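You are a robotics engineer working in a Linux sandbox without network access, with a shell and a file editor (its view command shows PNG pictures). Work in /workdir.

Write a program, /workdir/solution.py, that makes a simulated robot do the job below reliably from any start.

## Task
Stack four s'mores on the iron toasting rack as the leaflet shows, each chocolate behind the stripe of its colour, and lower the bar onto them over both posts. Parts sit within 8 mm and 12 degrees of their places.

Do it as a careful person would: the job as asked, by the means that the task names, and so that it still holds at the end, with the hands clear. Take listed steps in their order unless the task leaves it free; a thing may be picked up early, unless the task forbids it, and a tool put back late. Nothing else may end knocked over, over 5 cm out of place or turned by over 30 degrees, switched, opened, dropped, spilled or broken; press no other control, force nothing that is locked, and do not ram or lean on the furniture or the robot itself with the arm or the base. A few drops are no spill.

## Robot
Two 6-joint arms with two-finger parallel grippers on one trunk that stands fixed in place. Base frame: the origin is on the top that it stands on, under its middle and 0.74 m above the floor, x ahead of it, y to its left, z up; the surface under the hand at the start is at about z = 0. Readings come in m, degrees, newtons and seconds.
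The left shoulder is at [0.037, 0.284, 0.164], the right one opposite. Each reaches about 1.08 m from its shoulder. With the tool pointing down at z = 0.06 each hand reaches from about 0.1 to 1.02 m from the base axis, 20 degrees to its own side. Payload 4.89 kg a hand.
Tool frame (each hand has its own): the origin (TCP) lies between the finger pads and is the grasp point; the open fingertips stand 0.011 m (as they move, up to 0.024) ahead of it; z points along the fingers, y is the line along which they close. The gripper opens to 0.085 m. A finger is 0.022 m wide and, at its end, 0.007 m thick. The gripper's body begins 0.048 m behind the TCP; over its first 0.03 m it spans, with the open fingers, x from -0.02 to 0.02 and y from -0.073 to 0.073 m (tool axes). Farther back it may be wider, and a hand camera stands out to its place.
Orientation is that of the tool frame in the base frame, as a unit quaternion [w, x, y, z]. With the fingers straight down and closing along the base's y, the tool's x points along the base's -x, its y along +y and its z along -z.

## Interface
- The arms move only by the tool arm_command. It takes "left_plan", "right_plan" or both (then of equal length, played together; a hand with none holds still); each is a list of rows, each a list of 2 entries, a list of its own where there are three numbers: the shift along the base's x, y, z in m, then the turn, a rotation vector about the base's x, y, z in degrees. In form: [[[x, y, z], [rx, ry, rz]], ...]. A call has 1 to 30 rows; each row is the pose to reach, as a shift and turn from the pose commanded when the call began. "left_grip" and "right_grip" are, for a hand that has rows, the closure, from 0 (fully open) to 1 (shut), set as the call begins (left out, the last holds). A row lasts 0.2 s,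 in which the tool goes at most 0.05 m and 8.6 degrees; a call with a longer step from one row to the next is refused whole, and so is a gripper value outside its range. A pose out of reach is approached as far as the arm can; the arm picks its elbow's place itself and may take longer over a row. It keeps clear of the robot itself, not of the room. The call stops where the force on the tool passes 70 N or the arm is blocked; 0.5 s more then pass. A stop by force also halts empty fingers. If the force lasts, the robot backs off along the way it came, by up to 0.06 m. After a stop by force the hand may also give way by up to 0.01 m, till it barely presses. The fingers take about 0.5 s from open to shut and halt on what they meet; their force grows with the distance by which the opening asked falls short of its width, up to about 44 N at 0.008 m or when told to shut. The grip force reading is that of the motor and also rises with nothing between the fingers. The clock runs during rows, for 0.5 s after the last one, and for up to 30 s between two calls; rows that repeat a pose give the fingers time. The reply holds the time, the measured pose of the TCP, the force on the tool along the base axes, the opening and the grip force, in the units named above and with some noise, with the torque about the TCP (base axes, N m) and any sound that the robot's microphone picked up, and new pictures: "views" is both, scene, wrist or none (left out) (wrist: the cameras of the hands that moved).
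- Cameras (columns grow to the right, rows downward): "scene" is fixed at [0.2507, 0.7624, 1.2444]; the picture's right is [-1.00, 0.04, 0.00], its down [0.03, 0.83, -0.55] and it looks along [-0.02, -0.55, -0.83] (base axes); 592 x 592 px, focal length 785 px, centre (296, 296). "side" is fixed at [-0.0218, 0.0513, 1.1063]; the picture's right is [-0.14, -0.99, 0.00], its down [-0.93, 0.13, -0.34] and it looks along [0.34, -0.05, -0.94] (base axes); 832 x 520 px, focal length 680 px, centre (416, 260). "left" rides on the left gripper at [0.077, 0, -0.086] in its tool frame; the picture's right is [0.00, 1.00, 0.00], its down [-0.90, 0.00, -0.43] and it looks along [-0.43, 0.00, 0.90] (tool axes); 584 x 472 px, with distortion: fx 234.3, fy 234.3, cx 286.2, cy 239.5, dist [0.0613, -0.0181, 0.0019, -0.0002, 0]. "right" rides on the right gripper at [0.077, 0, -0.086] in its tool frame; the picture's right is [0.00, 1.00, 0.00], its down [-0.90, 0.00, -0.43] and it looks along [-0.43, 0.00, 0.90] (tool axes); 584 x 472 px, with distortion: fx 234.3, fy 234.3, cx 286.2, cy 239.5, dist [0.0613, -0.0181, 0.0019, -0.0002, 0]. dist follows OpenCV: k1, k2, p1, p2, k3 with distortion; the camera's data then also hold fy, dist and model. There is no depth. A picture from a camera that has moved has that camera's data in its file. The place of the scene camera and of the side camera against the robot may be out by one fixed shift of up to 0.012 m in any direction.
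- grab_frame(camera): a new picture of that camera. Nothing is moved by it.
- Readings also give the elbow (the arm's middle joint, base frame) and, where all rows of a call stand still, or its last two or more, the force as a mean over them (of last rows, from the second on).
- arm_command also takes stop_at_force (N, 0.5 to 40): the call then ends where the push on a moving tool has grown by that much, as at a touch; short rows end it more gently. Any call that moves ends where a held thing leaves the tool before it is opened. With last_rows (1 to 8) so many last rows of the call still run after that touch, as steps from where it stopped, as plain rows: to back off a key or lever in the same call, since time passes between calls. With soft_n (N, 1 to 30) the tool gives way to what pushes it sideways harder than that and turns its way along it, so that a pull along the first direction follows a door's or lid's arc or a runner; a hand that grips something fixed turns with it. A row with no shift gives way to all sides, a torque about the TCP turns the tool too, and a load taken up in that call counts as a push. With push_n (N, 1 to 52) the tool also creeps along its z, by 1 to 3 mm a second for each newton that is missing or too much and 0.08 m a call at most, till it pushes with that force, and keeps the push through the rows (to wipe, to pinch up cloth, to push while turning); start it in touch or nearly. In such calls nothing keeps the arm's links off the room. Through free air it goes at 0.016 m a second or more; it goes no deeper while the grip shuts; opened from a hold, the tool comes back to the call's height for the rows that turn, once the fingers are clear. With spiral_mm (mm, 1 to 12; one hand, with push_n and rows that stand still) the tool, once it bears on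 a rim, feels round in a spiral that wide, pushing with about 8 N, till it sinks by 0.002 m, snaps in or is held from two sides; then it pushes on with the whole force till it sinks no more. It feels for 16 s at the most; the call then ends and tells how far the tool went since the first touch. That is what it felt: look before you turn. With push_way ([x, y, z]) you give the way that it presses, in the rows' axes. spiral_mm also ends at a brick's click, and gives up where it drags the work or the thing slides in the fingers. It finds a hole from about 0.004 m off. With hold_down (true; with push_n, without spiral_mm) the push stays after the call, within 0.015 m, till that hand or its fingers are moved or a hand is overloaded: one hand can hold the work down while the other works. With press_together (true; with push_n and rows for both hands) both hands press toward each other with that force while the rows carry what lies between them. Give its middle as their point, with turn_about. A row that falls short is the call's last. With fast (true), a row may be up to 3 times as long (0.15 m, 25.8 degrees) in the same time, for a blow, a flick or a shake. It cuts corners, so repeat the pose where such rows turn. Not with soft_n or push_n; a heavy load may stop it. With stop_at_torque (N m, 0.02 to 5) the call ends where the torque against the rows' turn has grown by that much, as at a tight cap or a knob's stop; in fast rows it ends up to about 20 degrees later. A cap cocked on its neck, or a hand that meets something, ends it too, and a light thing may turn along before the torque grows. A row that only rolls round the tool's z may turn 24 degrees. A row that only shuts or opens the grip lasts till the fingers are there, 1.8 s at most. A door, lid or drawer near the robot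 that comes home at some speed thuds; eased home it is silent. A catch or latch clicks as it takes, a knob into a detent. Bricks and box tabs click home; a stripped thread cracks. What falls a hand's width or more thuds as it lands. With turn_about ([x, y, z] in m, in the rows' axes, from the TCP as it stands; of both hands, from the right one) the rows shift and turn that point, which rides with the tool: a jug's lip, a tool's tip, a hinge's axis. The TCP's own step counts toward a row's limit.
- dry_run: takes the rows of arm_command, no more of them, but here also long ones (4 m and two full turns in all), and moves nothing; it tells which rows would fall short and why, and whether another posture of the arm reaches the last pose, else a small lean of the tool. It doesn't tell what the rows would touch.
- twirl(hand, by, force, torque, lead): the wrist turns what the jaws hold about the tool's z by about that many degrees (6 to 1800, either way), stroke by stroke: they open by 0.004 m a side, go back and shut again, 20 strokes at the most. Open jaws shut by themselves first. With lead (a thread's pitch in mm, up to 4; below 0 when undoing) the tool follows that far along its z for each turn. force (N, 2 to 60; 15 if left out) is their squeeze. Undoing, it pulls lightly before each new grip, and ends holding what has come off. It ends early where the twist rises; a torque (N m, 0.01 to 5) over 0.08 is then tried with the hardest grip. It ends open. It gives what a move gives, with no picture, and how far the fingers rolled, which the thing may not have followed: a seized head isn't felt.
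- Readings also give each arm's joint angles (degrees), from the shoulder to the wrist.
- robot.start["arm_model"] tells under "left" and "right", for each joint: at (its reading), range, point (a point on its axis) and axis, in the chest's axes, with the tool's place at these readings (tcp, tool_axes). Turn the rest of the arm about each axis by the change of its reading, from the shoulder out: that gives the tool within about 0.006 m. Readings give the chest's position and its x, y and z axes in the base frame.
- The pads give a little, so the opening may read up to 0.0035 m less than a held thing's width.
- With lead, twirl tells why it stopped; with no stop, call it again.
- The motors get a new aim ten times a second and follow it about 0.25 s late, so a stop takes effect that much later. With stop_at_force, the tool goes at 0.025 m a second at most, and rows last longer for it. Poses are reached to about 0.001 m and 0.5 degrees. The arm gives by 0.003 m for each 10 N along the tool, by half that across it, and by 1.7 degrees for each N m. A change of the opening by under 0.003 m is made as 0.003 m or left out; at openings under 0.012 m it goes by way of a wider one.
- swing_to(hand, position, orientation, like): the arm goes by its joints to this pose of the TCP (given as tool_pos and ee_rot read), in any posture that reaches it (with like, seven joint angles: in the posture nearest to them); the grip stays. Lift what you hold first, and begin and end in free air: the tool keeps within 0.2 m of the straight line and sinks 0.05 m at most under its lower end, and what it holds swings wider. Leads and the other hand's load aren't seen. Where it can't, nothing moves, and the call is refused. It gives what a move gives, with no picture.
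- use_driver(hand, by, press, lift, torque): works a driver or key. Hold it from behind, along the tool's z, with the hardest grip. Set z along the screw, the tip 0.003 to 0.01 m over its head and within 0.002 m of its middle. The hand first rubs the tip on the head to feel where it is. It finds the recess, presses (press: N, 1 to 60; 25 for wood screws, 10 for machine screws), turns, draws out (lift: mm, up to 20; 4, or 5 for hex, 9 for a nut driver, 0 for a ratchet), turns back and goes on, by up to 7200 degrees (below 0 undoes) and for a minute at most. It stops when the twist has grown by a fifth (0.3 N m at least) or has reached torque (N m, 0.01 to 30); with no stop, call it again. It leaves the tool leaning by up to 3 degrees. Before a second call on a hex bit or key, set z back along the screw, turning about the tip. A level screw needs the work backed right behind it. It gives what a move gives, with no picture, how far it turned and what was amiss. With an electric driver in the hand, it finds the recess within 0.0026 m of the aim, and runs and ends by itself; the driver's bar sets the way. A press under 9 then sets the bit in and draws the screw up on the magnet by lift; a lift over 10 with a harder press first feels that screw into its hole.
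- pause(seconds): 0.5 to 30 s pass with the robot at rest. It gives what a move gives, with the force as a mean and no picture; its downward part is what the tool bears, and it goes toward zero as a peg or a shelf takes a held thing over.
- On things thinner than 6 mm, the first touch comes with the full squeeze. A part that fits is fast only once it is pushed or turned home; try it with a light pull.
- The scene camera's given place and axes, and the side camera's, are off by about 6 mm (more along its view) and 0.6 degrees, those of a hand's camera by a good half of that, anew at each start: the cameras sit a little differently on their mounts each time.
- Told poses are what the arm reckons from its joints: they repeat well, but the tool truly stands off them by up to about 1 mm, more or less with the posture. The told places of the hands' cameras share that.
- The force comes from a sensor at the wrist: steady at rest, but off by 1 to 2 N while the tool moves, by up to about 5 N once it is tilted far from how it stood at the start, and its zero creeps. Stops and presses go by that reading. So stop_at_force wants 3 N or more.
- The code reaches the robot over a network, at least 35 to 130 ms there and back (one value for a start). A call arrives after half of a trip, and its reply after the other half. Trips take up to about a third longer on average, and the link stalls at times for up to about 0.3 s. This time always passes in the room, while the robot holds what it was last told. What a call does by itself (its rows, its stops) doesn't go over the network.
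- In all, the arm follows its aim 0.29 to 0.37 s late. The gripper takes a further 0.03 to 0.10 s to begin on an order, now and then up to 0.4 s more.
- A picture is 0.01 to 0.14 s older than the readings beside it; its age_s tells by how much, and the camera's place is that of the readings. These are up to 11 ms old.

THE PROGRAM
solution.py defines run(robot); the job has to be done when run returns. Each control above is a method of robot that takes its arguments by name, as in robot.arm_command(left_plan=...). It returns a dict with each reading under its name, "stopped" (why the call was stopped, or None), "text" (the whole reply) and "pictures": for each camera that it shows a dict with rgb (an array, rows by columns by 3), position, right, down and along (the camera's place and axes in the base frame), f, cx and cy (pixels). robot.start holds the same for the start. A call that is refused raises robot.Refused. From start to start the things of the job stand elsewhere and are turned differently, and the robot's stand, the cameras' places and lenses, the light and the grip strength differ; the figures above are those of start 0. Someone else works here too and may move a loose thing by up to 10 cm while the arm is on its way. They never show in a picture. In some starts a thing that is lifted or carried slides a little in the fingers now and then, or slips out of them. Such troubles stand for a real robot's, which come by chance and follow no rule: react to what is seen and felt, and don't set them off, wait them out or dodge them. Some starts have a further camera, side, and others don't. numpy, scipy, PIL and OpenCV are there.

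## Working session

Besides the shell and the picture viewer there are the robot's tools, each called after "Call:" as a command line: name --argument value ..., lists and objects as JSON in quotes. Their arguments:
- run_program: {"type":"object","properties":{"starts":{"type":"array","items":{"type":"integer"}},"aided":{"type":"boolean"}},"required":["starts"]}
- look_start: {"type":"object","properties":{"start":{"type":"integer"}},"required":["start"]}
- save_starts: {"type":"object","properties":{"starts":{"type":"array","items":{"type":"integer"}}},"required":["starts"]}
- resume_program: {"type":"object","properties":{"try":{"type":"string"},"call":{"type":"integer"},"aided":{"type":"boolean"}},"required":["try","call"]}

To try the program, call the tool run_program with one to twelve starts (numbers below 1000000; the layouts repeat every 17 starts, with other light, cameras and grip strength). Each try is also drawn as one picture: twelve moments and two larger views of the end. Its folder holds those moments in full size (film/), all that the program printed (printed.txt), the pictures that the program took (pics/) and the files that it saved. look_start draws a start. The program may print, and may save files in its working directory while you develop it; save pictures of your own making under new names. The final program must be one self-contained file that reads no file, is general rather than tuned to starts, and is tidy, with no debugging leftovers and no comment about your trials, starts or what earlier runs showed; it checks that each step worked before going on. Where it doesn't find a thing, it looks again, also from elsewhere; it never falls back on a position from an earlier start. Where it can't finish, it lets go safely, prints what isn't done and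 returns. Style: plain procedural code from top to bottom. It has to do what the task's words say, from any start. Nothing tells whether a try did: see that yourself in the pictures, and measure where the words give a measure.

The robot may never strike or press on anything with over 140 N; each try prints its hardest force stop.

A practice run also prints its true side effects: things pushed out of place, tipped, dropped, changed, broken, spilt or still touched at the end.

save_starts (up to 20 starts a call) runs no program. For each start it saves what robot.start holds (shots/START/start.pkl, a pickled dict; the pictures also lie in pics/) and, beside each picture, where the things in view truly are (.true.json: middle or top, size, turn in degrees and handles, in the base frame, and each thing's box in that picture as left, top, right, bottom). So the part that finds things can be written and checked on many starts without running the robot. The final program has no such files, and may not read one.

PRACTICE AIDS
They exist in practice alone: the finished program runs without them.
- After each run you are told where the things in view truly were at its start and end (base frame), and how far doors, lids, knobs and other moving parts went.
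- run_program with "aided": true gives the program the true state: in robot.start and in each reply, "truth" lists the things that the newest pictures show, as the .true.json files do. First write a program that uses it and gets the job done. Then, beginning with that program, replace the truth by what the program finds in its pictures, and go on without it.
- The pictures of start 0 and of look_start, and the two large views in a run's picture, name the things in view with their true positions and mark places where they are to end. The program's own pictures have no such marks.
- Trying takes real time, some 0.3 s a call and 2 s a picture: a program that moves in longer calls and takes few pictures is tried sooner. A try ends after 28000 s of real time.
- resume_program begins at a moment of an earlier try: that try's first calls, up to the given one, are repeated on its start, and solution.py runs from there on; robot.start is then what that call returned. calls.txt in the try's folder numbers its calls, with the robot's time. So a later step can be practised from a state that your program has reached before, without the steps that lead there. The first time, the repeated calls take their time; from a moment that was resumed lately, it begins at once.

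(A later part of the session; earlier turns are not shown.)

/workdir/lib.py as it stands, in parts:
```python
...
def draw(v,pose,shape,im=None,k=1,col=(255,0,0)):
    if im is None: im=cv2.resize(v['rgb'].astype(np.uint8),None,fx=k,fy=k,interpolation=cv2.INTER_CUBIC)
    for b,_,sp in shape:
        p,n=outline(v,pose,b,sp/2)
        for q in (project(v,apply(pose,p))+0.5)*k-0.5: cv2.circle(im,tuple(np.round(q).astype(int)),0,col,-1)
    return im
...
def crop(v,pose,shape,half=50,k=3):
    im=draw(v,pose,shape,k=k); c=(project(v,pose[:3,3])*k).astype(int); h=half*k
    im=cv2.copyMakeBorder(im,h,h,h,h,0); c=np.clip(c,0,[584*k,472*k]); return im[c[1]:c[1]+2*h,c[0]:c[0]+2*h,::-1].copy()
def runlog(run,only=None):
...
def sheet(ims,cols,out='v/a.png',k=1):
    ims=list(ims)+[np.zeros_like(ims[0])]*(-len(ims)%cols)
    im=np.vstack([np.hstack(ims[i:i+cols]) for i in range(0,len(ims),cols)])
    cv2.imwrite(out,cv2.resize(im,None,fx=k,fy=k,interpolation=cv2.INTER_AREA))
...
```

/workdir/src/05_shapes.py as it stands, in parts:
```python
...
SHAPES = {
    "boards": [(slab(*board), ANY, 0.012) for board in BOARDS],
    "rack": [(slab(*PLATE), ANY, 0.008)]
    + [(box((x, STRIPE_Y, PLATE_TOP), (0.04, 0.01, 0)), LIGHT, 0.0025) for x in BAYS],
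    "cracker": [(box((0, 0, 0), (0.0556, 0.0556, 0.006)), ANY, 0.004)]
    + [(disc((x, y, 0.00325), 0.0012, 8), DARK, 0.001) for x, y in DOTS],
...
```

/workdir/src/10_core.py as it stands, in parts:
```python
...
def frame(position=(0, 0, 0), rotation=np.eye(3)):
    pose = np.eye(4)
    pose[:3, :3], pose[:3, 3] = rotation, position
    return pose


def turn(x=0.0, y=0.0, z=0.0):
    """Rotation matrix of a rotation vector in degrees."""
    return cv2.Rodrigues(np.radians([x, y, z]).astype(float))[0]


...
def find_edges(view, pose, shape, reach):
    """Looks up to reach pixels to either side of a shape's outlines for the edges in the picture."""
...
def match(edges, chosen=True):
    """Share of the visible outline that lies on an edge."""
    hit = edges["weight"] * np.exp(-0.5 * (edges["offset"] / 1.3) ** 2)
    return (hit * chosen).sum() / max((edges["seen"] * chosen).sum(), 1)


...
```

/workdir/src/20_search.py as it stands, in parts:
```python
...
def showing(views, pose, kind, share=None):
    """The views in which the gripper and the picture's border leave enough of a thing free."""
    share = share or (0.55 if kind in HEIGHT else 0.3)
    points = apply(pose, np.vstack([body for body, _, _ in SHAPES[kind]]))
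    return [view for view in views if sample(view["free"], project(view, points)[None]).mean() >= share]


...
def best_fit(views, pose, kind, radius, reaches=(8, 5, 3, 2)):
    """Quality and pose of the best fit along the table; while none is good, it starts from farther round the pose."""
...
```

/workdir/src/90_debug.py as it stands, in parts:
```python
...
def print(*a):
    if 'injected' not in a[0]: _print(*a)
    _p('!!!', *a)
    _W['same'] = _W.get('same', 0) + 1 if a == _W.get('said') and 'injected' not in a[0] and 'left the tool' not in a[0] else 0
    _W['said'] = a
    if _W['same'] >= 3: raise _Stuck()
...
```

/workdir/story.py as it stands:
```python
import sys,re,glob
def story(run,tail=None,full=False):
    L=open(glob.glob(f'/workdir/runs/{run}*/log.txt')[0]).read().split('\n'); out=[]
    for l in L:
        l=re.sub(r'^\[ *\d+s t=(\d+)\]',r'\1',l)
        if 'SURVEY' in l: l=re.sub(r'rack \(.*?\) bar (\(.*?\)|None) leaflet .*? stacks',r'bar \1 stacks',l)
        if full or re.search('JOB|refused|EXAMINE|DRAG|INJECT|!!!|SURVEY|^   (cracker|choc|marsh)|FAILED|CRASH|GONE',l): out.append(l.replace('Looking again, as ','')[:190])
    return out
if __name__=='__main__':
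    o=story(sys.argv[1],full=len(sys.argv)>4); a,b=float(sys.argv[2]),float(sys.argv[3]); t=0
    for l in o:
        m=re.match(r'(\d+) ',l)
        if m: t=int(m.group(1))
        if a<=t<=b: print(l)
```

Call:
run_program --starts '[140,141,142,143,144,145,146,147]'

```text
start 140: the program ran to its end; ended at 870 s after 352 calls; force stops 0; side effects: none; picture: runs/023_start140/film.png
truly, at the start (base frame, m): iron toasting rack middle [0.27, 0.1, 0.038], turned -90.0 degrees; graham cracker middle [0.338, 0.365, 0.018], turned -96.0 degrees; graham cracker middle [0.338, 0.446, 0.018], turned -91.0 degrees; graham cracker middle [0.262, 0.366, 0.018], turned -86.0 degrees; graham cracker middle [0.253, 0.459, 0.018], turned -91.0 degrees; graham cracker middle [0.343, -0.185, 0.018], turned -93.0 degrees; graham cracker middle [0.341, -0.262, 0.018], turned -95.0 degrees; graham cracker middle [0.258, -0.165, 0.018], turned -84.0 degrees; graham cracker middle [0.248, -0.258, 0.018], turned -98.0 degrees; milk chocolate square middle [0.435, 0.22, 0.019], turned -90.0 degrees; white chocolate square middle [0.435, 0.367, 0.019], turned -90.0 degrees; milk chocolate square middle [0.434, 0.298, 0.019], turned -85.0 degrees; white chocolate square middle [0.438, 0.432, 0.019], turned -91.0 degrees; marshmallow middle [0.427, 0.069, 0.015], turned 0.0 degrees; marshmallow middle [0.18, -0.033, 0.015], turned 34.0 degrees; marshmallow middle [0.479, 0.094, 0.015], turned -25.0 degrees
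truly, at the end (base frame, m): iron toasting rack middle [0.27, 0.1, 0.038], turned -90.0 degrees; graham cracker middle [0.275, 0.219, 0.009], turned 0.0 degrees; graham cracker middle [0.276, 0.141, 0.052], turned 90.0 degrees; graham cracker middle [0.275, -0.02, 0.052], turned -180.0 degrees; graham cracker middle [0.275, 0.22, 0.052], turned -180.0 degrees; graham cracker middle [0.275, -0.02, 0.009], turned 90.0 degrees; graham cracker middle [0.275, 0.06, 0.009], turned -90.0 degrees; graham cracker middle [0.275, 0.14, 0.009], turned -90.0 degrees; graham cracker middle [0.275, 0.06, 0.052], turned 90.0 degrees; milk chocolate square middle [0.276, 0.06, 0.016], turned 179.0 degrees; white chocolate square middle [0.275, -0.021, 0.016], turned -178.0 degrees; milk chocolate square middle [0.275, 0.22, 0.016], turned 1.0 degrees; white chocolate square middle [0.276, 0.14, 0.016], turned -180.0 degrees; marshmallow middle [0.276, -0.019, 0.034], turned -93.0 degrees; marshmallow middle [0.276, 0.22, 0.034], turned 95.0 degrees; marshmallow middle [0.275, 0.141, 0.034], turned -114.0 degrees
The four s'mores are stacked and the bar is on them.

start 141: the program ran to its end; ended at 1303 s after 480 calls; force stops 0; side effects: none; picture: runs/023_start141/film.png
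truly, at the start (base frame, m): iron toasting rack middle [0.167, 0.051, 0.038], turned -105.0 degrees; graham cracker middle [0.339, 0.331, 0.018], turned -92.0 degrees; graham cracker middle [0.342, 0.408, 0.018], turned -87.0 degrees; graham cracker middle [0.253, 0.321, 0.018], turned -88.0 degrees; graham cracker middle [0.251, 0.409, 0.018], turned -97.0 degrees; graham cracker middle [0.347, -0.232, 0.018], turned -95.0 degrees; graham cracker middle [0.341, -0.309, 0.018], turned -89.0 degrees; graham cracker middle [0.247, -0.227, 0.018], turned -83.0 degrees; graham cracker middle [0.246, -0.306, 0.018], turned -94.0 degrees; milk chocolate square middle [0.435, 0.171, 0.019], turned -90.0 degrees; white chocolate square middle [0.435, 0.317, 0.019], turned -90.0 degrees; milk chocolate square middle [0.435, 0.244, 0.019], turned -90.0 degrees; white chocolate square middle [0.435, 0.39, 0.019], turned -90.0 degrees; marshmallow middle [0.448, -0.219, 0.023], turned -20.0 degrees; marshmallow middle [0.497, -0.023, 0.015], turned 50.0 degrees; marshmallow middle [0.455, 0.063, 0.015], turned 36.0 degrees
truly, at the end (base frame, m): iron toasting rack middle [0.167, 0.051, 0.038], turned -105.0 degrees; graham cracker middle [0.204, 0.165, 0.009], turned -105.0 degrees; graham cracker middle [0.141, -0.067, 0.009], turned 165.0 degrees; graham cracker middle [0.205, 0.165, 0.052], turned 165.0 degrees; graham cracker middle [0.183, 0.087, 0.052], turned -15.0 degrees; graham cracker middle [0.162, 0.011, 0.009], turned -105.0 degrees; graham cracker middle [0.183, 0.087, 0.009], turned -105.0 degrees; graham cracker middle [0.141, -0.067, 0.052], turned -105.0 degrees; graham cracker middle [0.162, 0.013, 0.052], turned -15.0 degrees; milk chocolate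 square middle [0.164, 0.011, 0.016], turned 165.0 degrees; white chocolate square middle [0.142, -0.067, 0.016], turned 165.0 degrees; milk chocolate square middle [0.206, 0.165, 0.016], turned 165.0 degrees; white chocolate square middle [0.184, 0.086, 0.016], turned 165.0 degrees; marshmallow middle [0.14, -0.066, 0.034], turned -102.0 degrees; marshmallow middle [0.182, 0.086, 0.034], turned -50.0 degrees; marshmallow middle [0.203, 0.165, 0.034], turned -78.0 degrees
Looking again, as the arm was stopped in row 8 (right hand): the held thing left the tool; the commanded pose is now the measured one.
Looking again, as the arm was stopped in row 8 (left hand): the held thing left the tool; the commanded pose is now the measured one.
Looking again, as the arm was stopped in row 9 (right hand): the held thing left the tool; the commanded pose is now the measured one.
The four s'mores are stacked and the bar is on them.

start 142: the program ran to its end; ended at 815 s after 333 calls; force stops 0; side effects: none; picture: runs/023_start142/film.png
truly, at the start (base frame, m): iron toasting rack middle [0.266, 0.096, 0.038], turned -91.0 degrees; graham cracker middle [0.339, 0.362, 0.018], turned -87.0 degrees; graham cracker middle [0.347, 0.452, 0.018], turned -93.0 degrees; graham cracker middle [0.262, 0.364, 0.018], turned -80.0 degrees; graham cracker middle [0.255, 0.46, 0.018], turned -90.0 degrees; graham cracker middle [0.336, -0.162, 0.018], turned -84.0 degrees; graham cracker middle [0.334, -0.24, 0.018], turned -93.0 degrees; graham cracker middle [0.254, -0.173, 0.018], turned -86.0 degrees; graham cracker middle [0.255, -0.267, 0.018], turned -98.0 degrees; milk chocolate square middle [0.435, 0.22, 0.019], turned -90.0 degrees; white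 chocolate square middle [0.435, 0.367, 0.019], turned -90.0 degrees; milk chocolate square middle [0.435, 0.294, 0.019], turned -90.0 degrees; white chocolate square middle [0.435, 0.44, 0.019], turned -90.0 degrees; marshmallow middle [0.17, 0.054, 0.015], turned -43.0 degrees; marshmallow middle [0.426, 0.109, 0.015], turned -178.0 degrees; marshmallow middle [0.56, -0.164, 0.015], turned 5.0 degrees
truly, at the end (base frame, m): iron toasting rack middle [0.266, 0.096, 0.038], turned -91.0 degrees; graham cracker middle [0.271, 0.136, 0.052], turned 179.0 degrees; graham cracker middle [0.273, 0.217, 0.009], turned 89.0 degrees; graham cracker middle [0.269, -0.025, 0.052], turned 180.0 degrees; graham cracker middle [0.273, 0.215, 0.052], turned 179.0 degrees; graham cracker middle [0.27, 0.056, 0.009], turned -1.0 degrees; graham cracker middle [0.272, 0.137, 0.009], turned -1.0 degrees; graham cracker middle [0.269, -0.024, 0.009], turned 179.0 degrees; graham cracker middle [0.27, 0.056, 0.052], turned 179.0 degrees; milk chocolate square middle [0.271, 0.056, 0.016], turned 180.0 degrees; white chocolate square middle [0.27, -0.025, 0.016], turned -180.0 degrees; milk chocolate square middle [0.273, 0.216, 0.016], turned -1.0 degrees; white chocolate square middle [0.272, 0.136, 0.016], turned 180.0 degrees; marshmallow middle [0.273, 0.216, 0.034], turned -11.0 degrees; marshmallow middle [0.269, -0.024, 0.034], turned -92.0 degrees; marshmallow middle [0.272, 0.136, 0.034], turned -175.0 degrees
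The four s'mores are stacked and the bar is on them.

start 143: the program ran to its end; ended at 1246 s after 484 calls; force stops 0; side effects: none; picture: runs/023_start143/film.png
truly, at the start (base frame, m): iron toasting rack middle [0.152, -0.021, 0.038], turned 78.0 degrees; graham cracker middle [0.344, 0.272, 0.018], turned -85.0 degrees; graham cracker middle [0.333, 0.359, 0.018], turned -87.0 degrees; graham cracker middle [0.249, 0.277, 0.018], turned -91.0 degrees; graham cracker middle [0.249, 0.352, 0.018], turned -94.0 degrees; graham cracker middle [0.338, -0.278, 0.018], turned -97.0 degrees; graham cracker middle [0.338, -0.369, 0.018], turned -97.0 degrees; graham cracker middle [0.248, -0.284, 0.018], turned -82.0 degrees; graham cracker middle [0.261, -0.372, 0.018], turned -88.0 degrees; milk chocolate square middle [0.434, 0.137, 0.019], turned -87.0 degrees; white chocolate square middle [0.435, 0.267, 0.019], turned -90.0 degrees; milk chocolate square middle [0.435, 0.193, 0.019], turned -90.0 degrees; white chocolate square middle [0.433, 0.332, 0.019], turned -89.0 degrees; marshmallow middle [0.494, -0.31, 0.016], turned 87.0 degrees; marshmallow middle [0.421, -0.009, 0.015], turned 14.0 degrees; marshmallow middle [0.479, -0.017, 0.015], turned 51.0 degrees
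truly, at the end (base frame, m): iron toasting rack middle [0.152, -0.021, 0.038], turned 78.0 degrees; graham cracker middle [0.123, -0.137, 0.009], turned -12.0 degrees; graham cracker middle [0.139, -0.058, 0.009], turned -12.0 degrees; graham cracker middle [0.171, 0.098, 0.052], turned -102.0 degrees; graham cracker middle [0.155, 0.019, 0.052], turned -12.0 degrees; graham cracker middle [0.155, 0.019, 0.009], turned -12.0 degrees; graham cracker middle [0.171, 0.098, 0.009], turned -12.0 degrees; graham cracker middle [0.138, -0.058, 0.052], turned -101.0 degrees; graham cracker middle [0.124, -0.137, 0.052], turned -12.0 degrees; milk chocolate square middle [0.155, 0.018, 0.016], turned -11.0 degrees; white chocolate square middle [0.14, -0.058, 0.016], turned 78.0 degrees; milk chocolate square middle [0.123, -0.138, 0.016], turned -101.0 degrees; white chocolate square middle [0.172, 0.098, 0.016], turned -11.0 degrees; marshmallow middle [0.154, 0.021, 0.034], turned -84.0 degrees; marshmallow middle [0.17, 0.098, 0.034], turned 81.0 degrees; marshmallow middle [0.139, -0.06, 0.034], turned -16.0 degrees
Looking again, as the cracker is not where it was.
Looking again, as the marshmallow is not where it was.
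Looking again, as the marshmallow is not where it was.
The four s'mores are stacked and the bar is on them.

start 144: the program ran to its end; ended at 825 s after 335 calls; force stops 0; side effects: none; picture: runs/023_start144/film.png
truly, at the start (base frame, m): iron toasting rack middle [0.274, -0.017, 0.038], turned -90.0 degrees; graham cracker middle [0.335, 0.285, 0.018], turned -89.0 degrees; graham cracker middle [0.336, 0.359, 0.018], turned -91.0 degrees; graham cracker middle [0.261, 0.258, 0.018], turned -87.0 degrees; graham cracker middle [0.248, 0.358, 0.018], turned -95.0 degrees; graham cracker middle [0.341, -0.271, 0.018], turned -92.0 degrees; graham cracker middle [0.337, -0.356, 0.018], turned -82.0 degrees; graham cracker middle [0.256, -0.263, 0.018], turned -97.0 degrees; graham cracker middle [0.253, -0.364, 0.018], turned -99.0 degrees; milk chocolate square middle [0.435, 0.12, 0.019], turned -90.0 degrees; white chocolate square middle [0.438, 0.259, 0.019], turned -94.0 degrees; milk chocolate square middle [0.437, 0.197, 0.019], turned -90.0 degrees; white chocolate square middle [0.435, 0.34, 0.019], turned -90.0 degrees; marshmallow middle [0.127, -0.133, 0.015], turned -29.0 degrees; marshmallow middle [0.45, -0.144, 0.023], turned 14.0 degrees; marshmallow middle [0.37, -0.454, 0.015], turned 86.0 degrees
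truly, at the end (base frame, m): iron toasting rack middle [0.274, -0.017, 0.038], turned -90.0 degrees; graham cracker middle [0.278, -0.137, 0.009], turned 180.0 degrees; graham cracker middle [0.279, -0.057, 0.009], turned 90.0 degrees; graham cracker middle [0.28, -0.057, 0.052], turned 180.0 degrees; graham cracker middle [0.279, 0.103, 0.052], turned -180.0 degrees; graham cracker middle [0.28, 0.103, 0.009], turned 0.0 degrees; graham cracker middle [0.279, 0.023, 0.009], turned -90.0 degrees; graham cracker middle [0.279, -0.136, 0.052], turned -90.0 degrees; graham cracker middle [0.279, 0.022, 0.052], turned 180.0 degrees; milk chocolate square middle [0.28, 0.103, 0.016], turned -1.0 degrees; white chocolate square middle [0.279, -0.138, 0.016], turned 90.0 degrees; milk chocolate square middle [0.279, -0.058, 0.016], turned 180.0 degrees; white chocolate square middle [0.28, 0.023, 0.016], turned -180.0 degrees; marshmallow middle [0.28, -0.136, 0.034], turned -117.0 degrees; marshmallow middle [0.282, 0.023, 0.034], turned -67.0 degrees; marshmallow middle [0.28, 0.103, 0.034], turned 170.0 degrees
The four s'mores are stacked and the bar is on them.

start 145: the program ran to its end; ended at 1347 s after 531 calls; force stops 0; side effects: none; picture: runs/023_start145/film.png
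truly, at the start (base frame, m): iron toasting rack middle [0.251, 0.204, 0.038], turned -86.0 degrees; graham cracker middle [0.347, 0.464, 0.018], turned -91.0 degrees; graham cracker middle [0.335, 0.55, 0.018], turned -84.0 degrees; graham cracker middle [0.258, 0.471, 0.018], turned -79.0 degrees; graham cracker middle [0.251, 0.56, 0.018], turned -85.0 degrees; graham cracker middle [0.337, -0.06, 0.018], turned -84.0 degrees; graham cracker middle [0.334, -0.16, 0.018], turned -85.0 degrees; graham cracker middle [0.253, -0.071, 0.018], turned -88.0 degrees; graham cracker middle [0.248, -0.165, 0.018], turned -95.0 degrees; milk chocolate square middle [0.435, 0.321, 0.019], turned -90.0 degrees; white chocolate square middle [0.434, 0.478, 0.019], turned -90.0 degrees; milk chocolate square middle [0.434, 0.398, 0.019], turned -86.0 degrees; white chocolate square middle [0.433, 0.535, 0.019], turned -90.0 degrees; marshmallow middle [0.426, 0.199, 0.015], turned 13.0 degrees; marshmallow middle [0.353, -0.256, 0.015], turned -74.0 degrees; marshmallow middle [0.556, -0.164, 0.015], turned -90.0 degrees
truly, at the end (base frame, m): iron toasting rack middle [0.251, 0.204, 0.038], turned -86.0 degrees; graham cracker middle [0.253, 0.244, 0.009], turned 94.0 degrees; graham cracker middle [0.259, 0.166, 0.052], turned 95.0 degrees; graham cracker middle [0.247, 0.324, 0.052], turned -176.0 degrees; graham cracker middle [0.254, 0.245, 0.052], turned -176.0 degrees; graham cracker middle [0.247, 0.323, 0.009], turned -176.0 degrees; graham cracker middle [0.265, 0.086, 0.052], turned -176.0 degrees; graham cracker middle [0.259, 0.165, 0.009], turned 4.0 degrees; graham cracker middle [0.265, 0.085, 0.009], turned 94.0 degrees; milk chocolate square middle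 [0.261, 0.164, 0.016], turned -175.0 degrees; white chocolate square middle [0.255, 0.244, 0.016], turned 4.0 degrees; milk chocolate square middle [0.247, 0.324, 0.016], turned -175.0 degrees; white chocolate square middle [0.266, 0.084, 0.016], turned 94.0 degrees; marshmallow middle [0.261, 0.164, 0.034], turned -69.0 degrees; marshmallow middle [0.253, 0.246, 0.034], turned -159.0 degrees; marshmallow middle [0.266, 0.084, 0.034], turned 166.0 degrees
Looking again, as the arm was stopped in row 5 (right hand): the held thing left the tool; the commanded pose is now the measured one.
Looking again, as the arm was stopped in row 12 (left hand): the held thing left the tool; the commanded pose is now the measured one.
Looking again, as the bar is not where it was.
Looking again, as the bar is not where it was.
Looking again, as the bar is not where it was.
The four s'mores are stacked and the bar is on them.

start 146: the program ran to its end; ended at 975 s after 379 calls; force stops 0; side effects: none; picture: runs/023_start146/film.png
truly, at the start (base frame, m): iron toasting rack middle [0.226, 0.043, 0.038], turned -90.0 degrees; graham cracker middle [0.295, 0.328, 0.018], turned -92.0 degrees; graham cracker middle [0.296, 0.416, 0.018], turned -95.0 degrees; graham cracker middle [0.201, 0.329, 0.018], turned -97.0 degrees; graham cracker middle [0.203, 0.409, 0.018], turned -91.0 degrees; graham cracker middle [0.293, -0.222, 0.018], turned -83.0 degrees; graham cracker middle [0.29, -0.301, 0.018], turned -81.0 degrees; graham cracker middle [0.199, -0.213, 0.018], turned -85.0 degrees; graham cracker middle [0.206, -0.306, 0.018], turned -94.0 degrees; milk chocolate square middle [0.385, 0.171, 0.019], turned -90.0 degrees; white chocolate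 square middle [0.385, 0.317, 0.019], turned -90.0 degrees; milk chocolate square middle [0.385, 0.244, 0.019], turned -90.0 degrees; white chocolate square middle [0.388, 0.38, 0.019], turned -89.0 degrees; marshmallow middle [0.133, -0.05, 0.015], turned 167.0 degrees; marshmallow middle [0.363, -0.291, 0.023], turned -31.0 degrees; marshmallow middle [0.394, 0.052, 0.015], turned 76.0 degrees
truly, at the end (base frame, m): iron toasting rack middle [0.226, 0.043, 0.038], turned -90.0 degrees; graham cracker middle [0.231, 0.163, 0.009], turned 180.0 degrees; graham cracker middle [0.231, 0.083, 0.052], turned 180.0 degrees; graham cracker middle [0.231, 0.003, 0.052], turned 180.0 degrees; graham cracker middle [0.231, 0.163, 0.052], turned 180.0 degrees; graham cracker middle [0.231, 0.084, 0.009], turned 1.0 degrees; graham cracker middle [0.231, 0.003, 0.009], turned -180.0 degrees; graham cracker middle [0.231, -0.076, 0.009], turned -90.0 degrees; graham cracker middle [0.232, -0.078, 0.052], turned 180.0 degrees; milk chocolate square middle [0.232, 0.163, 0.016], turned 180.0 degrees; white chocolate square middle [0.232, 0.083, 0.016], turned 90.0 degrees; milk chocolate square middle [0.232, 0.003, 0.016], turned -180.0 degrees; white chocolate square middle [0.232, -0.077, 0.016], turned 89.0 degrees; marshmallow middle [0.232, 0.003, 0.034], turned -96.0 degrees; marshmallow middle [0.232, -0.077, 0.034], turned -114.0 degrees; marshmallow middle [0.231, 0.084, 0.034], turned -20.0 degrees
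Looking again, as the arm was stopped in row 6 (left hand): the held thing left the tool; the commanded pose is now the measured one.
The four s'mores are stacked and the bar is on them.

start 147: the program ran to its end; ended at 1691 s after 515 calls; force stops 0; side effects: none; picture: runs/023_start147/film.png
truly, at the start (base frame, m): iron toasting rack middle [0.226, 0.019, 0.038], turned -94.0 degrees; graham cracker middle [0.341, 0.271, 0.018], turned -92.0 degrees; graham cracker middle [0.34, 0.371, 0.018], turned -85.0 degrees; graham cracker middle [0.262, 0.271, 0.018], turned -80.0 degrees; graham cracker middle [0.25, 0.369, 0.018], turned -99.0 degrees; graham cracker middle [0.345, -0.264, 0.018], turned -92.0 degrees; graham cracker middle [0.337, -0.365, 0.018], turned -102.0 degrees; graham cracker middle [0.263, -0.262, 0.018], turned -93.0 degrees; graham cracker middle [0.253, -0.359, 0.018], turned -91.0 degrees; milk chocolate square middle [0.436, 0.126, 0.019], turned -87.0 degrees; white chocolate square middle [0.433, 0.254, 0.019], turned -87.0 degrees; milk chocolate square middle [0.435, 0.193, 0.019], turned -90.0 degrees; white chocolate square middle [0.438, 0.333, 0.019], turned -95.0 degrees; marshmallow middle [0.491, -0.05, 0.015], turned 29.0 degrees; marshmallow middle [0.432, 0.038, 0.015], turned 130.0 degrees; marshmallow middle [0.434, -0.164, 0.023], turned -119.0 degrees
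truly, at the end (base frame, m): iron toasting rack middle [0.226, 0.019, 0.038], turned -94.0 degrees; graham cracker middle [0.228, -0.021, 0.009], turned -3.0 degrees; graham cracker middle [0.238, 0.139, 0.009], turned -3.0 degrees; graham cracker middle [0.239, 0.138, 0.052], turned -93.0 degrees; graham cracker middle [0.233, 0.058, 0.052], turned 176.0 degrees; graham cracker middle [0.223, -0.102, 0.009], turned 177.0 degrees; graham cracker middle [0.234, 0.059, 0.009], turned 87.0 degrees; graham cracker middle [0.223, -0.101, 0.052], turned 176.0 degrees; graham cracker middle [0.229, -0.022, 0.052], turned 176.0 degrees; milk chocolate square middle [0.239, 0.139, 0.016], turned -3.0 degrees; white chocolate square middle [0.234, 0.059, 0.016], turned -93.0 degrees; milk chocolate square middle [0.229, -0.02, 0.016], turned -4.0 degrees; white chocolate square middle [0.225, -0.102, 0.016], turned 86.0 degrees; marshmallow middle [0.234, 0.059, 0.034], turned 120.0 degrees; marshmallow middle [0.229, -0.02, 0.034], turned -145.0 degrees; marshmallow middle [0.239, 0.139, 0.034], turned -36.0 degrees
Looking again, as the fingers missed the marshmallow.
The four s'mores are stacked and the bar is on them.
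```

```bash
cd /workdir && for s in 140 141 142 143 144 145 146 147; do tail -1 runs/023_start$s/log.txt; done; for s in 141 143 145 146 147; do echo == $s; python3 story.py 023_start$s 200 9999 | grep -v "^[0-9]* JOB" ; done
```

```text
[1643s t=870] end max MB 265 cpu 220.470215244
[2170s t=1303] end max MB 304 cpu 343.469110336
[1587s t=814] end max MB 265 cpu 213.77250701
[2051s t=1246] end max MB 304 cpu 308.319679248
[1593s t=825] end max MB 265 cpu 216.991449899
[2259s t=1347] end max MB 323 cpu 419.682422226
[1816s t=974] end max MB 304 cpu 253.708863951
[2847s t=1691] end max MB 377 cpu 850.165846587
== 141
285 SURVEY to view 38 bar (337.4,61.5,0.0 yaw 83.1 tilt 0) stacks [1, 1, 1, 1] loose 12 missing [0, 0, 0] 
415 !!! the arm was stopped in row 8 (right hand): the held thing left the tool; the commanded pose is now the measured one.
445   still marshmallow (583.9,-255.1,13.0 yaw -7.8 tilt 11) views 3 q 0.69 of 0.60 GONE
500 EXAMINE chocolate [398.3 314.2  10.4] view 64 missing 0 (398.8,314.4,9.0 yaw 84.9 tilt 14) 
564 EXAMINE marshmallow [ 581.2 -251.1   15. ] view 68 missing 0 (585.6,-253.1,15.0 yaw 2.2 tilt 0) 
564 SURVEY to view 68 bar (337.3,61.2,0.0 yaw 83.1 tilt 0) stacks [2, 2, 2, 1] loose 9 missing [0, 0, 0] 
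   chocolate (398.8,314.4,9.0 yaw 84.9 tilt 14) 186
   marshmallow (585.6,-253.1,15.0 yaw 2.2 tilt 0) 128
564 refused right chocolate (398.8,314.4,9.0 yaw 174.5 tilt 14) -> bay 3 (139.3,-66.5,16.0 yaw 74.5 tilt 0) lean 22 hold [-8.4  0.  21.9]
622 SURVEY to view 80 bar (337.3,61.4,0.0 yaw 83.0 tilt 0) stacks [2, 2, 2, 2] loose 8 missing [0, 0, 0] 
746 !!! the arm was stopped in row 8 (left hand): the held thing left the tool; the commanded pose is now the measured one.
831 EXAMINE marshmallow [ 448.4 -221.    23. ] view 102 missing 0 (448.3,-220.8,23.0 yaw 1.5 tilt 0) 
831 SURVEY to view 102 bar (337.4,61.4,0.0 yaw 83.1 tilt 0) stacks [3, 3, 2, 2] loose 6 missing [0, 0, 0] 
   marshmallow (448.3,-220.8,23.0 yaw 1.5 tilt 0) 133
926 SURVEY to view 118 bar (337.4,61.4,0.0 yaw 83.1 tilt 0) stacks [3, 3, 3, 3] loose 4 missing [0, 0, 0] 
1064 !!! the arm was stopped in row 9 (right hand): the held thing left the tool; the commanded pose is now the measured one.
1151 EXAMINE cracker [ 185.3 -108.7   12.8] view 144 missing 0 (184.5,-108.7,12.6 yaw 1.8 tilt 20) 
1151 SURVEY to view 144 bar (337.5,61.4,0.0 yaw 83.1 tilt 0) stacks [4, 4, 4, 3] loose 1 missing [0, 0, 0] 
   cracker (184.5,-108.7,12.6 yaw 1.8 tilt 20) 139
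1245 SURVEY to view 156 bar (337.3,61.2,0.0 yaw 83.1 tilt 0) stacks [4, 4, 4, 4] loose 0 missing [0, 0, 0] 
1303 !!! The four s'mores are stacked and the bar is on them.
== 143
229   see FAILED 26 [-3. -0.  0.] like 0.90 
229 !!! the cracker is not where it was.
317 EXAMINE cracker [332.2 358.8  18.2] view 39 missing 0 (332.5,358.8,18.2 yaw 3.0 tilt 0) 
317 SURVEY to view 39 bar (325.4,-21.2,0.0 yaw 104.7 tilt 0) stacks [1, 0, 1, 1] loose 13 missing [0, 0, 0] 
411 SURVEY to view 51 bar (325.4,-21.4,0.0 yaw 104.8 tilt 0) stacks [1, 1, 1, 1] loose 12 missing [0, 0, 0] 
578 SURVEY to view 75 bar (325.3,-21.3,0.0 yaw 104.8 tilt 0) stacks [2, 2, 2, 2] loose 8 missing [0, 0, 0] 
632   see FAILED 79 [ 4.9 -0.6  0. ] like 0.08 
632 !!! the marshmallow is not where it was.
696 EXAMINE marshmallow [353.9  62.9  15. ] view 91 missing 0 (354.4,62.8,15.0 yaw 5.9 tilt 0) 
696 SURVEY to view 91 bar (325.5,-21.3,0.0 yaw 104.7 tilt 0) stacks [3, 2, 2, 2] loose 7 missing [0, 0, 0] 
   marshmallow (354.4,62.8,15.0 yaw 5.9 tilt 0) 142
767 SURVEY to view 103 bar (325.3,-21.5,0.0 yaw 104.8 tilt 0) stacks [3, 2, 2, 3] loose 6 missing [0, 0, 0] 
846   see FAILED 109 [-2.2  0.5  0. ] like 0.58 
846 !!! the marshmallow is not where it was.
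914 EXAMINE marshmallow [ 492.8 -310.1   16. ] view 122 missing 1 (247.3,-284.3,18.2 yaw 7.9 tilt 0) 
955 EXAMINE marshmallow [ 492.8 -310.1   16. ] view 126 missing 0 (492.8,-309.1,16.4 yaw 31.6 tilt 85) 
955 SURVEY to view 126 bar (325.4,-21.4,0.0 yaw 104.7 tilt 0) stacks [3, 3, 2, 3] loose 5 missing [0, 0, 0] 
   marshmallow (492.8,-309.1,16.4 yaw 31.6 tilt 85) 103
1019 SURVEY to view 138 bar (325.5,-21.5,0.0 yaw 104.8 tilt 0) stacks [3, 3, 3, 3] loose 4 missing [0, 0, 0] 
1180 SURVEY to view 162 bar (325.3,-21.3,0.0 yaw 104.8 tilt 0) stacks [4, 4, 4, 4] loose 0 missing [0, 0, 0] 
1246 !!! The four s'mores are stacked and the bar is on them.
== 145
242 !!! the arm was stopped in row 5 (right hand): the held thing left the tool; the commanded pose is now the measured one.
324 EXAMINE cracker [ 334.6 -159.3   18.2] view 44 missing 0 (334.3,-159.4,18.2 yaw 4.7 tilt 0) 
324 SURVEY to view 44 bar (368.1,193.4,0.0 yaw 86.4 tilt 0) stacks [0, 0, 0, 1] loose 15 missing [0, 0, 0] 
482 SURVEY to view 64 bar (368.2,193.8,0.0 yaw 86.3 tilt 0) stacks [1, 1, 1, 1] loose 12 missing [0, 0, 0] 
646 SURVEY to view 88 bar (368.2,193.4,0.0 yaw 86.3 tilt 0) stacks [2, 2, 2, 2] loose 8 missing [0, 0, 0] 
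714 !!! the arm was stopped in row 12 (left hand): the held thing left the tool; the commanded pose is now the measured one.
789 EXAMINE marshmallow [ 517.4 -136.6   15. ] view 107 missing 0 (516.8,-136.7,15.0 yaw 3.1 tilt 0) 
789 SURVEY to view 107 bar (368.1,193.5,0.0 yaw 86.4 tilt 0) stacks [2, 2, 3, 2] loose 7 missing [0, 0, 0] 
   marshmallow (516.8,-136.7,15.0 yaw 3.1 tilt 0) 152
849 SURVEY to view 119 bar (368.2,193.5,0.0 yaw 86.4 tilt 0) stacks [2, 2, 3, 3] loose 6 missing [0, 0, 0] 
979 SURVEY to view 135 bar (368.1,193.2,0.0 yaw 86.4 tilt 0) stacks [3, 3, 3, 3] loose 4 missing [0, 0, 0] 
1145 SURVEY to view 159 bar (368.1,193.5,0.0 yaw 86.3 tilt 0) stacks [4, 4, 4, 4] loose 0 missing [0, 0, 0] 
1171   see FAILED 162 [-0.7 -0.6  0. ] like 0.56 
1171 !!! the bar is not where it was.
1194 SURVEY to view 171 bar (368.3,193.3,0.0 yaw 86.3 tilt 0) stacks [4, 4, 4, 4] loose 0 missing [0, 0, 0] 
1220   see FAILED 174 [-0.7 -0.2  0. ] like 0.56 
1220 !!! the bar is not where it was.
1244 SURVEY to view 183 bar (368.2,193.4,0.0 yaw 86.4 tilt 0) stacks [4, 4, 4, 4] loose 0 missing [0, 0, 0] 
1270   see FAILED 186 [-0.7 -0.4  0. ] like 0.59 
1270 !!! the bar is not where it was.
1293 SURVEY to view 195 bar (368.3,193.7,0.0 yaw 86.3 tilt 0) stacks [4, 4, 4, 4] loose 0 missing [0, 0, 0] 
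1347 !!! The four s'mores are stacked and the bar is on them.
== 146
279 SURVEY to view 38 bar (321.5,32.9,0.0 yaw 89.1 tilt 0) stacks [1, 1, 1, 1] loose 12 missing [0, 0, 0] 
302 !!! the arm was stopped in row 6 (left hand): the held thing left the tool; the commanded pose is now the measured one.
376 EXAMINE chocolate [387.6 378.6  18.5] view 52 missing 0 (387.7,378.5,18.5 yaw 84.0 tilt 0) 
376 SURVEY to view 52 bar (321.5,33.1,0.0 yaw 89.1 tilt 0) stacks [1, 1, 1, 1] loose 12 missing [0, 0, 0] 
   chocolate (387.7,378.5,18.5 yaw 84.0 tilt 0) 154
559 SURVEY to view 76 bar (321.5,33.1,0.0 yaw 89.2 tilt 0) stacks [2, 2, 2, 2] loose 8 missing [0, 0, 0] 
738 SURVEY to view 101 bar (321.5,33.1,0.0 yaw 89.1 tilt 0) stacks [3, 3, 3, 3] loose 4 missing [0, 0, 0] 
818 refused left cracker (201.4,330.2,18.2 yaw -5.6 tilt 0) -> bay 2 (232.0,4.2,52.8 yaw -89.9 tilt 0) lean 22 hold [ 7.4  0.  19.7]
908 SURVEY to view 125 bar (321.5,33.1,0.0 yaw 89.2 tilt 0) stacks [4, 4, 4, 4] loose 0 missing [0, 0, 0] 
974 !!! The four s'mores are stacked and the bar is on them.
== 147
343 SURVEY to view 50 bar (316.3,14.8,0.0 yaw 90.6 tilt 0) stacks [1, 1, 1, 1] loose 12 missing [0, 0, 0] 
516   still cracker (253.6,-360.6,17.8 yaw -1.2 tilt 5) views 2 q 0.50 of 0.60 GONE
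578 EXAMINE cracker [ 39.1 222.5  20. ] view 77 missing 1 (582.5,-232.9,15.0 yaw -0.2 tilt 0) 
646 EXAMINE cracker [194.1 136.8  20. ] view 81 missing 1 (582.5,-232.9,15.0 yaw -0.2 tilt 0) 
719 EXAMINE cracker [198.1 136.6  20. ] view 85 missing 1 (582.5,-232.9,15.0 yaw -0.2 tilt 0) 
834 EXAMINE cracker [ 253.3 -359.6   18.2] view 100 missing 0 (252.7,-360.0,18.2 yaw -0.6 tilt 0) 
834 SURVEY to view 100 bar (316.5,14.9,0.0 yaw 90.6 tilt 0) stacks [2, 2, 2, 2] loose 8 missing [0, 0, 0] 
   cracker (252.7,-360.0,18.2 yaw -0.6 tilt 0) 129
920 !!! the fingers missed the marshmallow.
947   still cracker (263.2,-262.6,18.2 yaw 86.7 tilt 0) views 2 q 0.59 of 0.60 GONE
947   still cracker (252.7,-360.0,18.2 yaw -0.6 tilt 0) views 2 q 0.46 of 0.60 GONE
1014 EXAMINE marshmallow [ 433.9 -165.8   23. ] view 119 missing 0 (434.2,-166.1,23.0 yaw 4.5 tilt 0) 
1014 EXAMINE cracker [ 36.6 246.7  20. ] view 119 missing 2 (434.2,-166.1,23.0 yaw 4.5 tilt 0) 
1069 EXAMINE cracker [  40.6 -210.4   20. ] view 122 missing 2 (434.2,-166.1,23.0 yaw 4.5 tilt 0) 
1119 EXAMINE cracker [ 49.7 197.8  20. ] view 125 missing 2 (434.2,-166.1,23.0 yaw 4.5 tilt 0) 
1227 EXAMINE cracker [ 253.7 -359.8   18.2] view 140 missing 1 (252.9,-359.9,18.2 yaw -0.7 tilt 0) 
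1288 EXAMINE cracker [ 263.1 -262.1   18.2] view 144 missing 0 (263.0,-262.4,18.2 yaw 86.9 tilt 0) 
1288 SURVEY to view 144 bar (316.5,14.8,0.0 yaw 90.6 tilt 0) stacks [2, 3, 2, 2] loose 7 missing [0, 0, 0] 
   marshmallow (434.2,-166.1,23.0 yaw 4.5 tilt 0) 167
1453 SURVEY to view 165 bar (316.4,14.8,0.0 yaw 90.7 tilt 0) stacks [3, 3, 3, 3] loose 4 missing [0, 0, 0] 
1622 SURVEY to view 189 bar (316.3,15.1,0.0 yaw 90.6 tilt 0) stacks [4, 4, 4, 4] loose 0 missing [0, 0, 0] 
1691 !!! The four s'mores are stacked and the bar is on them.
```

```bash
cd /workdir && python3 story.py 023_start145 1145 1300 f | cut -c1-150 | head -20; echo; python3 story.py 023_start147 0 130 f | cut -c1-170 | grep -v "^   "; python3 story.py 023_start147 880 950 f | cut -c1-170;  echo; python3 story.py 023_start143 205 230 f | cut -c1-170; python3 story.py 023_start143 815 850 f | cut -c1-170
```

```text
1145 SURVEY to view 159 bar (368.1,193.5,0.0 yaw 86.3 tilt 0) stacks [4, 4, 4, 4] loose 0 missing [0, 0, 0] 
1152 JOB left bar (368.1,193.5,0.0 yaw 86.3 tilt 0) -> bay None (256.6,204.8,56.0 yaw 94.1 tilt 0) lean 0 hold [-0.   0.  29.6]
1156   rack [0.3 0.  0. ] 0.03 like 0.85
1159   eyes 160 [ 0.4 -0.3  0.4 -0.2] like 0.69 0.81
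1165   see 161 [-0.1 -0.6  0. ] yaw 0.0 like 0.70 
1171   lowered: left -0.4  off [-0.1  0.  -0.4] F [-0.2, 0.9, 0.0] T [-0.12, -0.04, 0.02]
1171   see FAILED 162 [-0.7 -0.6  0. ] like 0.56 
1171 !!! the bar is not where it was.
1194 SURVEY to view 171 bar (368.3,193.3,0.0 yaw 86.3 tilt 0) stacks [4, 4, 4, 4] loose 0 missing [0, 0, 0] 
1201 JOB left bar (368.3,193.3,0.0 yaw 86.3 tilt 0) -> bay None (257.0,204.9,56.0 yaw 94.2 tilt 0) lean 0 hold [-0.   0.  29.6]
1205   rack [-0.1 -0.1  0. ] 0.03 like 0.89
1208   eyes 172 [ 0.5 -0.1  0.5 -0.1] like 0.70 0.83
1214   see 173 [-0.2 -0.5  0. ] yaw -0.1 like 0.70 
1220   lowered: left 0.2  off [ 0.1 -0.1  0.2] F [-0.1, 0.4, 0.0] T [-0.03, -0.03, 0.01]
1220   see FAILED 174 [-0.7 -0.2  0. ] like 0.56 
1220 !!! the bar is not where it was.
1244 SURVEY to view 183 bar (368.2,193.4,0.0 yaw 86.4 tilt 0) stacks [4, 4, 4, 4] loose 0 missing [0, 0, 0] 
1251 JOB left bar (368.2,193.4,0.0 yaw 86.4 tilt 0) -> bay None (256.8,204.7,56.0 yaw 94.1 tilt 0) lean 0 hold [-0.   0.  29.6]
1255   rack [ 0.3 -0.   0. ] 0.05 like 0.91
1258   eyes 184 [ 0.3 -0.2  0.3 -0.1] like 0.67 0.80

64 calibrated left [ 2.4  3.4 -1.3] [-0.7 -0.1  0. ] (231.0,19.1,0.0 yaw -93.6 tilt 0)
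90 calibrated right [ 1.2 -0.8 -0.3] [-0.4  0.6  0.1] (231.3,18.0,0.0 yaw -93.4 tilt 0)
881   lowered: left -0.1  off [ 0.1 -0.2 -0.1] F [-0.1, 0.1, -0.2] T [0.02, 0.0, -0.02]
881   see 101 [-0.4 -0.1  0. ] yaw 0.0 like 0.88 
883   gripped 29.2 0.0293 1.0 F [-0.4, 0.1, 0.3]
888   in hand 102 [0. 0. 0.] tilt 0.1 like 0.43 grip 1.0 
888   rack [ 0.5 -0.6  0. ] 0.02 like 0.89
894   lowered: left -0.1  off [ 0.6  0.5 -0.1] F [-0.6, 0.1, 0.1] T [0.03, -0.08, -0.03]
898   see 103 [ 1.1 -0.5  0. ] yaw 0.0 like 0.81 
898 JOB right marshmallow (433.7,-164.3,23.0 yaw 7.0 tilt 0) -> bay 2 (228.7,-21.5,34.5 yaw 86.5 tilt 0) lean 0 hold [-0.   0.  18.2]
912   soft 29.6
912   see 104 [ 0.3 -1.   0. ] yaw 0.0 like 0.95 
912   see 104 [ 0.1 -0.5  0. ] yaw 0.0 like 0.95 
918   lowered: left 0.8  off [-0.1 -0.1  0.8] F [-0.8, 0.3, 0.0] T [-0.01, -0.12, -0.01]
918   see 105 [-1.  -0.1  0. ] yaw 0.0 like 0.91 
920 !!! the fingers missed the marshmallow.
920   in hand 106 [0. 0. 0.] tilt 0.0 like 0.71 grip 0.1 
921   lowered: left 0.1  off [0.  0.  0.1] F [-0.6, 0.5, 0.0] T [-0.03, -0.09, -0.01]
947   still cracker (263.2,-262.6,18.2 yaw 86.7 tilt 0) views 2 q 0.59 of 0.60 GONE
947   still cracker (252.7,-360.0,18.2 yaw -0.6 tilt 0) views 2 q 0.46 of 0.60 GONE

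206   lowered: left -0.2  off [ 0.6  0.5 -0.2] F [1.0, -0.1, -0.8] T [0.0, 0.14, 0.01]
206   see 23 [0.4 0.3 0. ] yaw 0.0 like 0.87 
208   gripped 53.5 0.056 9.1 F [1.1, 0.1, -0.8]
214   in hand 24 [-1.2  0.2  0. ] tilt 0.3 like 0.96 grip 9.2 
214   rack [-1.5 -0.   0. ] -0.02 like 0.83
220   lowered: left -0.4  off [ 0.1 -0.6 -0.4] F [1.6, 0.1, -0.3] T [-0.01, 0.22, 0.0]
223   see 25 [ 0.1 -0.8  0. ] yaw -0.2 like 0.85 
223 JOB right cracker (332.3,358.8,18.2 yaw -176.7 tilt 0) -> bay 1 (138.3,-59.1,9.2 yaw 168.4 tilt 0) lean 12 hold [-4.1  0.  18.9]
229   see 26 [-3.  -0.1  0. ] yaw -0.3 like 0.90 
229   see FAILED 26 [-3. -0.  0.] like 0.90 
229 !!! the cracker is not where it was.
818 JOB right marshmallow (492.7,-310.0,16.2 yaw -4.4 tilt 84) -> bay 2 (154.5,19.0,34.5 yaw 108.5 tilt 0) lean 40 hold [-11.7   0.   14. ]
840   soft 29.3
840   see 108 [0.  0.6 0. ] yaw 1.1 like 0.68 
840   see 108 [1.9 0.2 0. ] yaw 2.4 like 0.72 
846   lowered: left -0.2  off [ 0.2 -0.6 -0.2] F [-0.8, -0.7, 0.4] T [0.06, -0.19, -0.1]
846   see FAILED 109 [-2.2  0.5  0. ] like 0.58 
846 !!! the marshmallow is not where it was.
```

```bash
cd /workdir && cat > /tmp/a.py <<'EOF'
from lib import *
V,w=runlog('023_start147',lambda i,e: 60<=i<75)
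P=frame((0.2527,-0.360,0.0182),turn(z=-0.6))
ims=[]
for v in V:
    if v and showing([v],P,'cracker'):
        s,p=best_fit([v],P,'cracker',0.0,(4,3,2)); e=find_edges(v,p,SHAPES['cracker'],2)
        print(v['id'],v['hand'],v['pose'][:3,3],s,(p-P)[:3,3]*1e3,match(e,e['piece']==0),match(e,e['piece']>0))
        ims.append(crop(v,p,[],50,3))
V,w=runlog('023_start145',lambda i,e: i in (162,161))
for i in (161,162):
    v=V[i]; n=[n for n in v['notes'] if n[0]=='again'][0]
    print(n[1],n[3]); s,p=best_fit([v],n[2],'bar',0.0088); print(s,(p-n[2])[:3,3]*1e3)
    ims.append(cv2.resize(draw(v,n[2],SHAPES['bar'])[:,:,::-1],(300,300)))
V,w=runlog('023_start143',lambda i,e: i in (26,109))
for i in (26,109):
    v=V[i]; n=[n for n in v['notes'] if n[0]=='again'][-1]
    ims.append(crop(v,n[2],SHAPES[n[1]],150,1))
sheet(ims,4)
EOF
python3 - < /tmp/a.py
```

```text
71 right [ 0.3  -0.43  0.33] 0.646412904849549 [ 0.39 -0.33  0.  ] 0.8560289002337823 0.48812562688236
73 right [ 0.3  -0.16  0.33] 0.3394022046095665 [ 1.08 -1.39  0.  ] 0.841112606983151 0.1369541432829119
bar 0.004
0.6950750395472765 [-0.05 -0.64  0.  ]
bar 0.004
0.6256645444792978 [0.6  8.86 0.  ]
```

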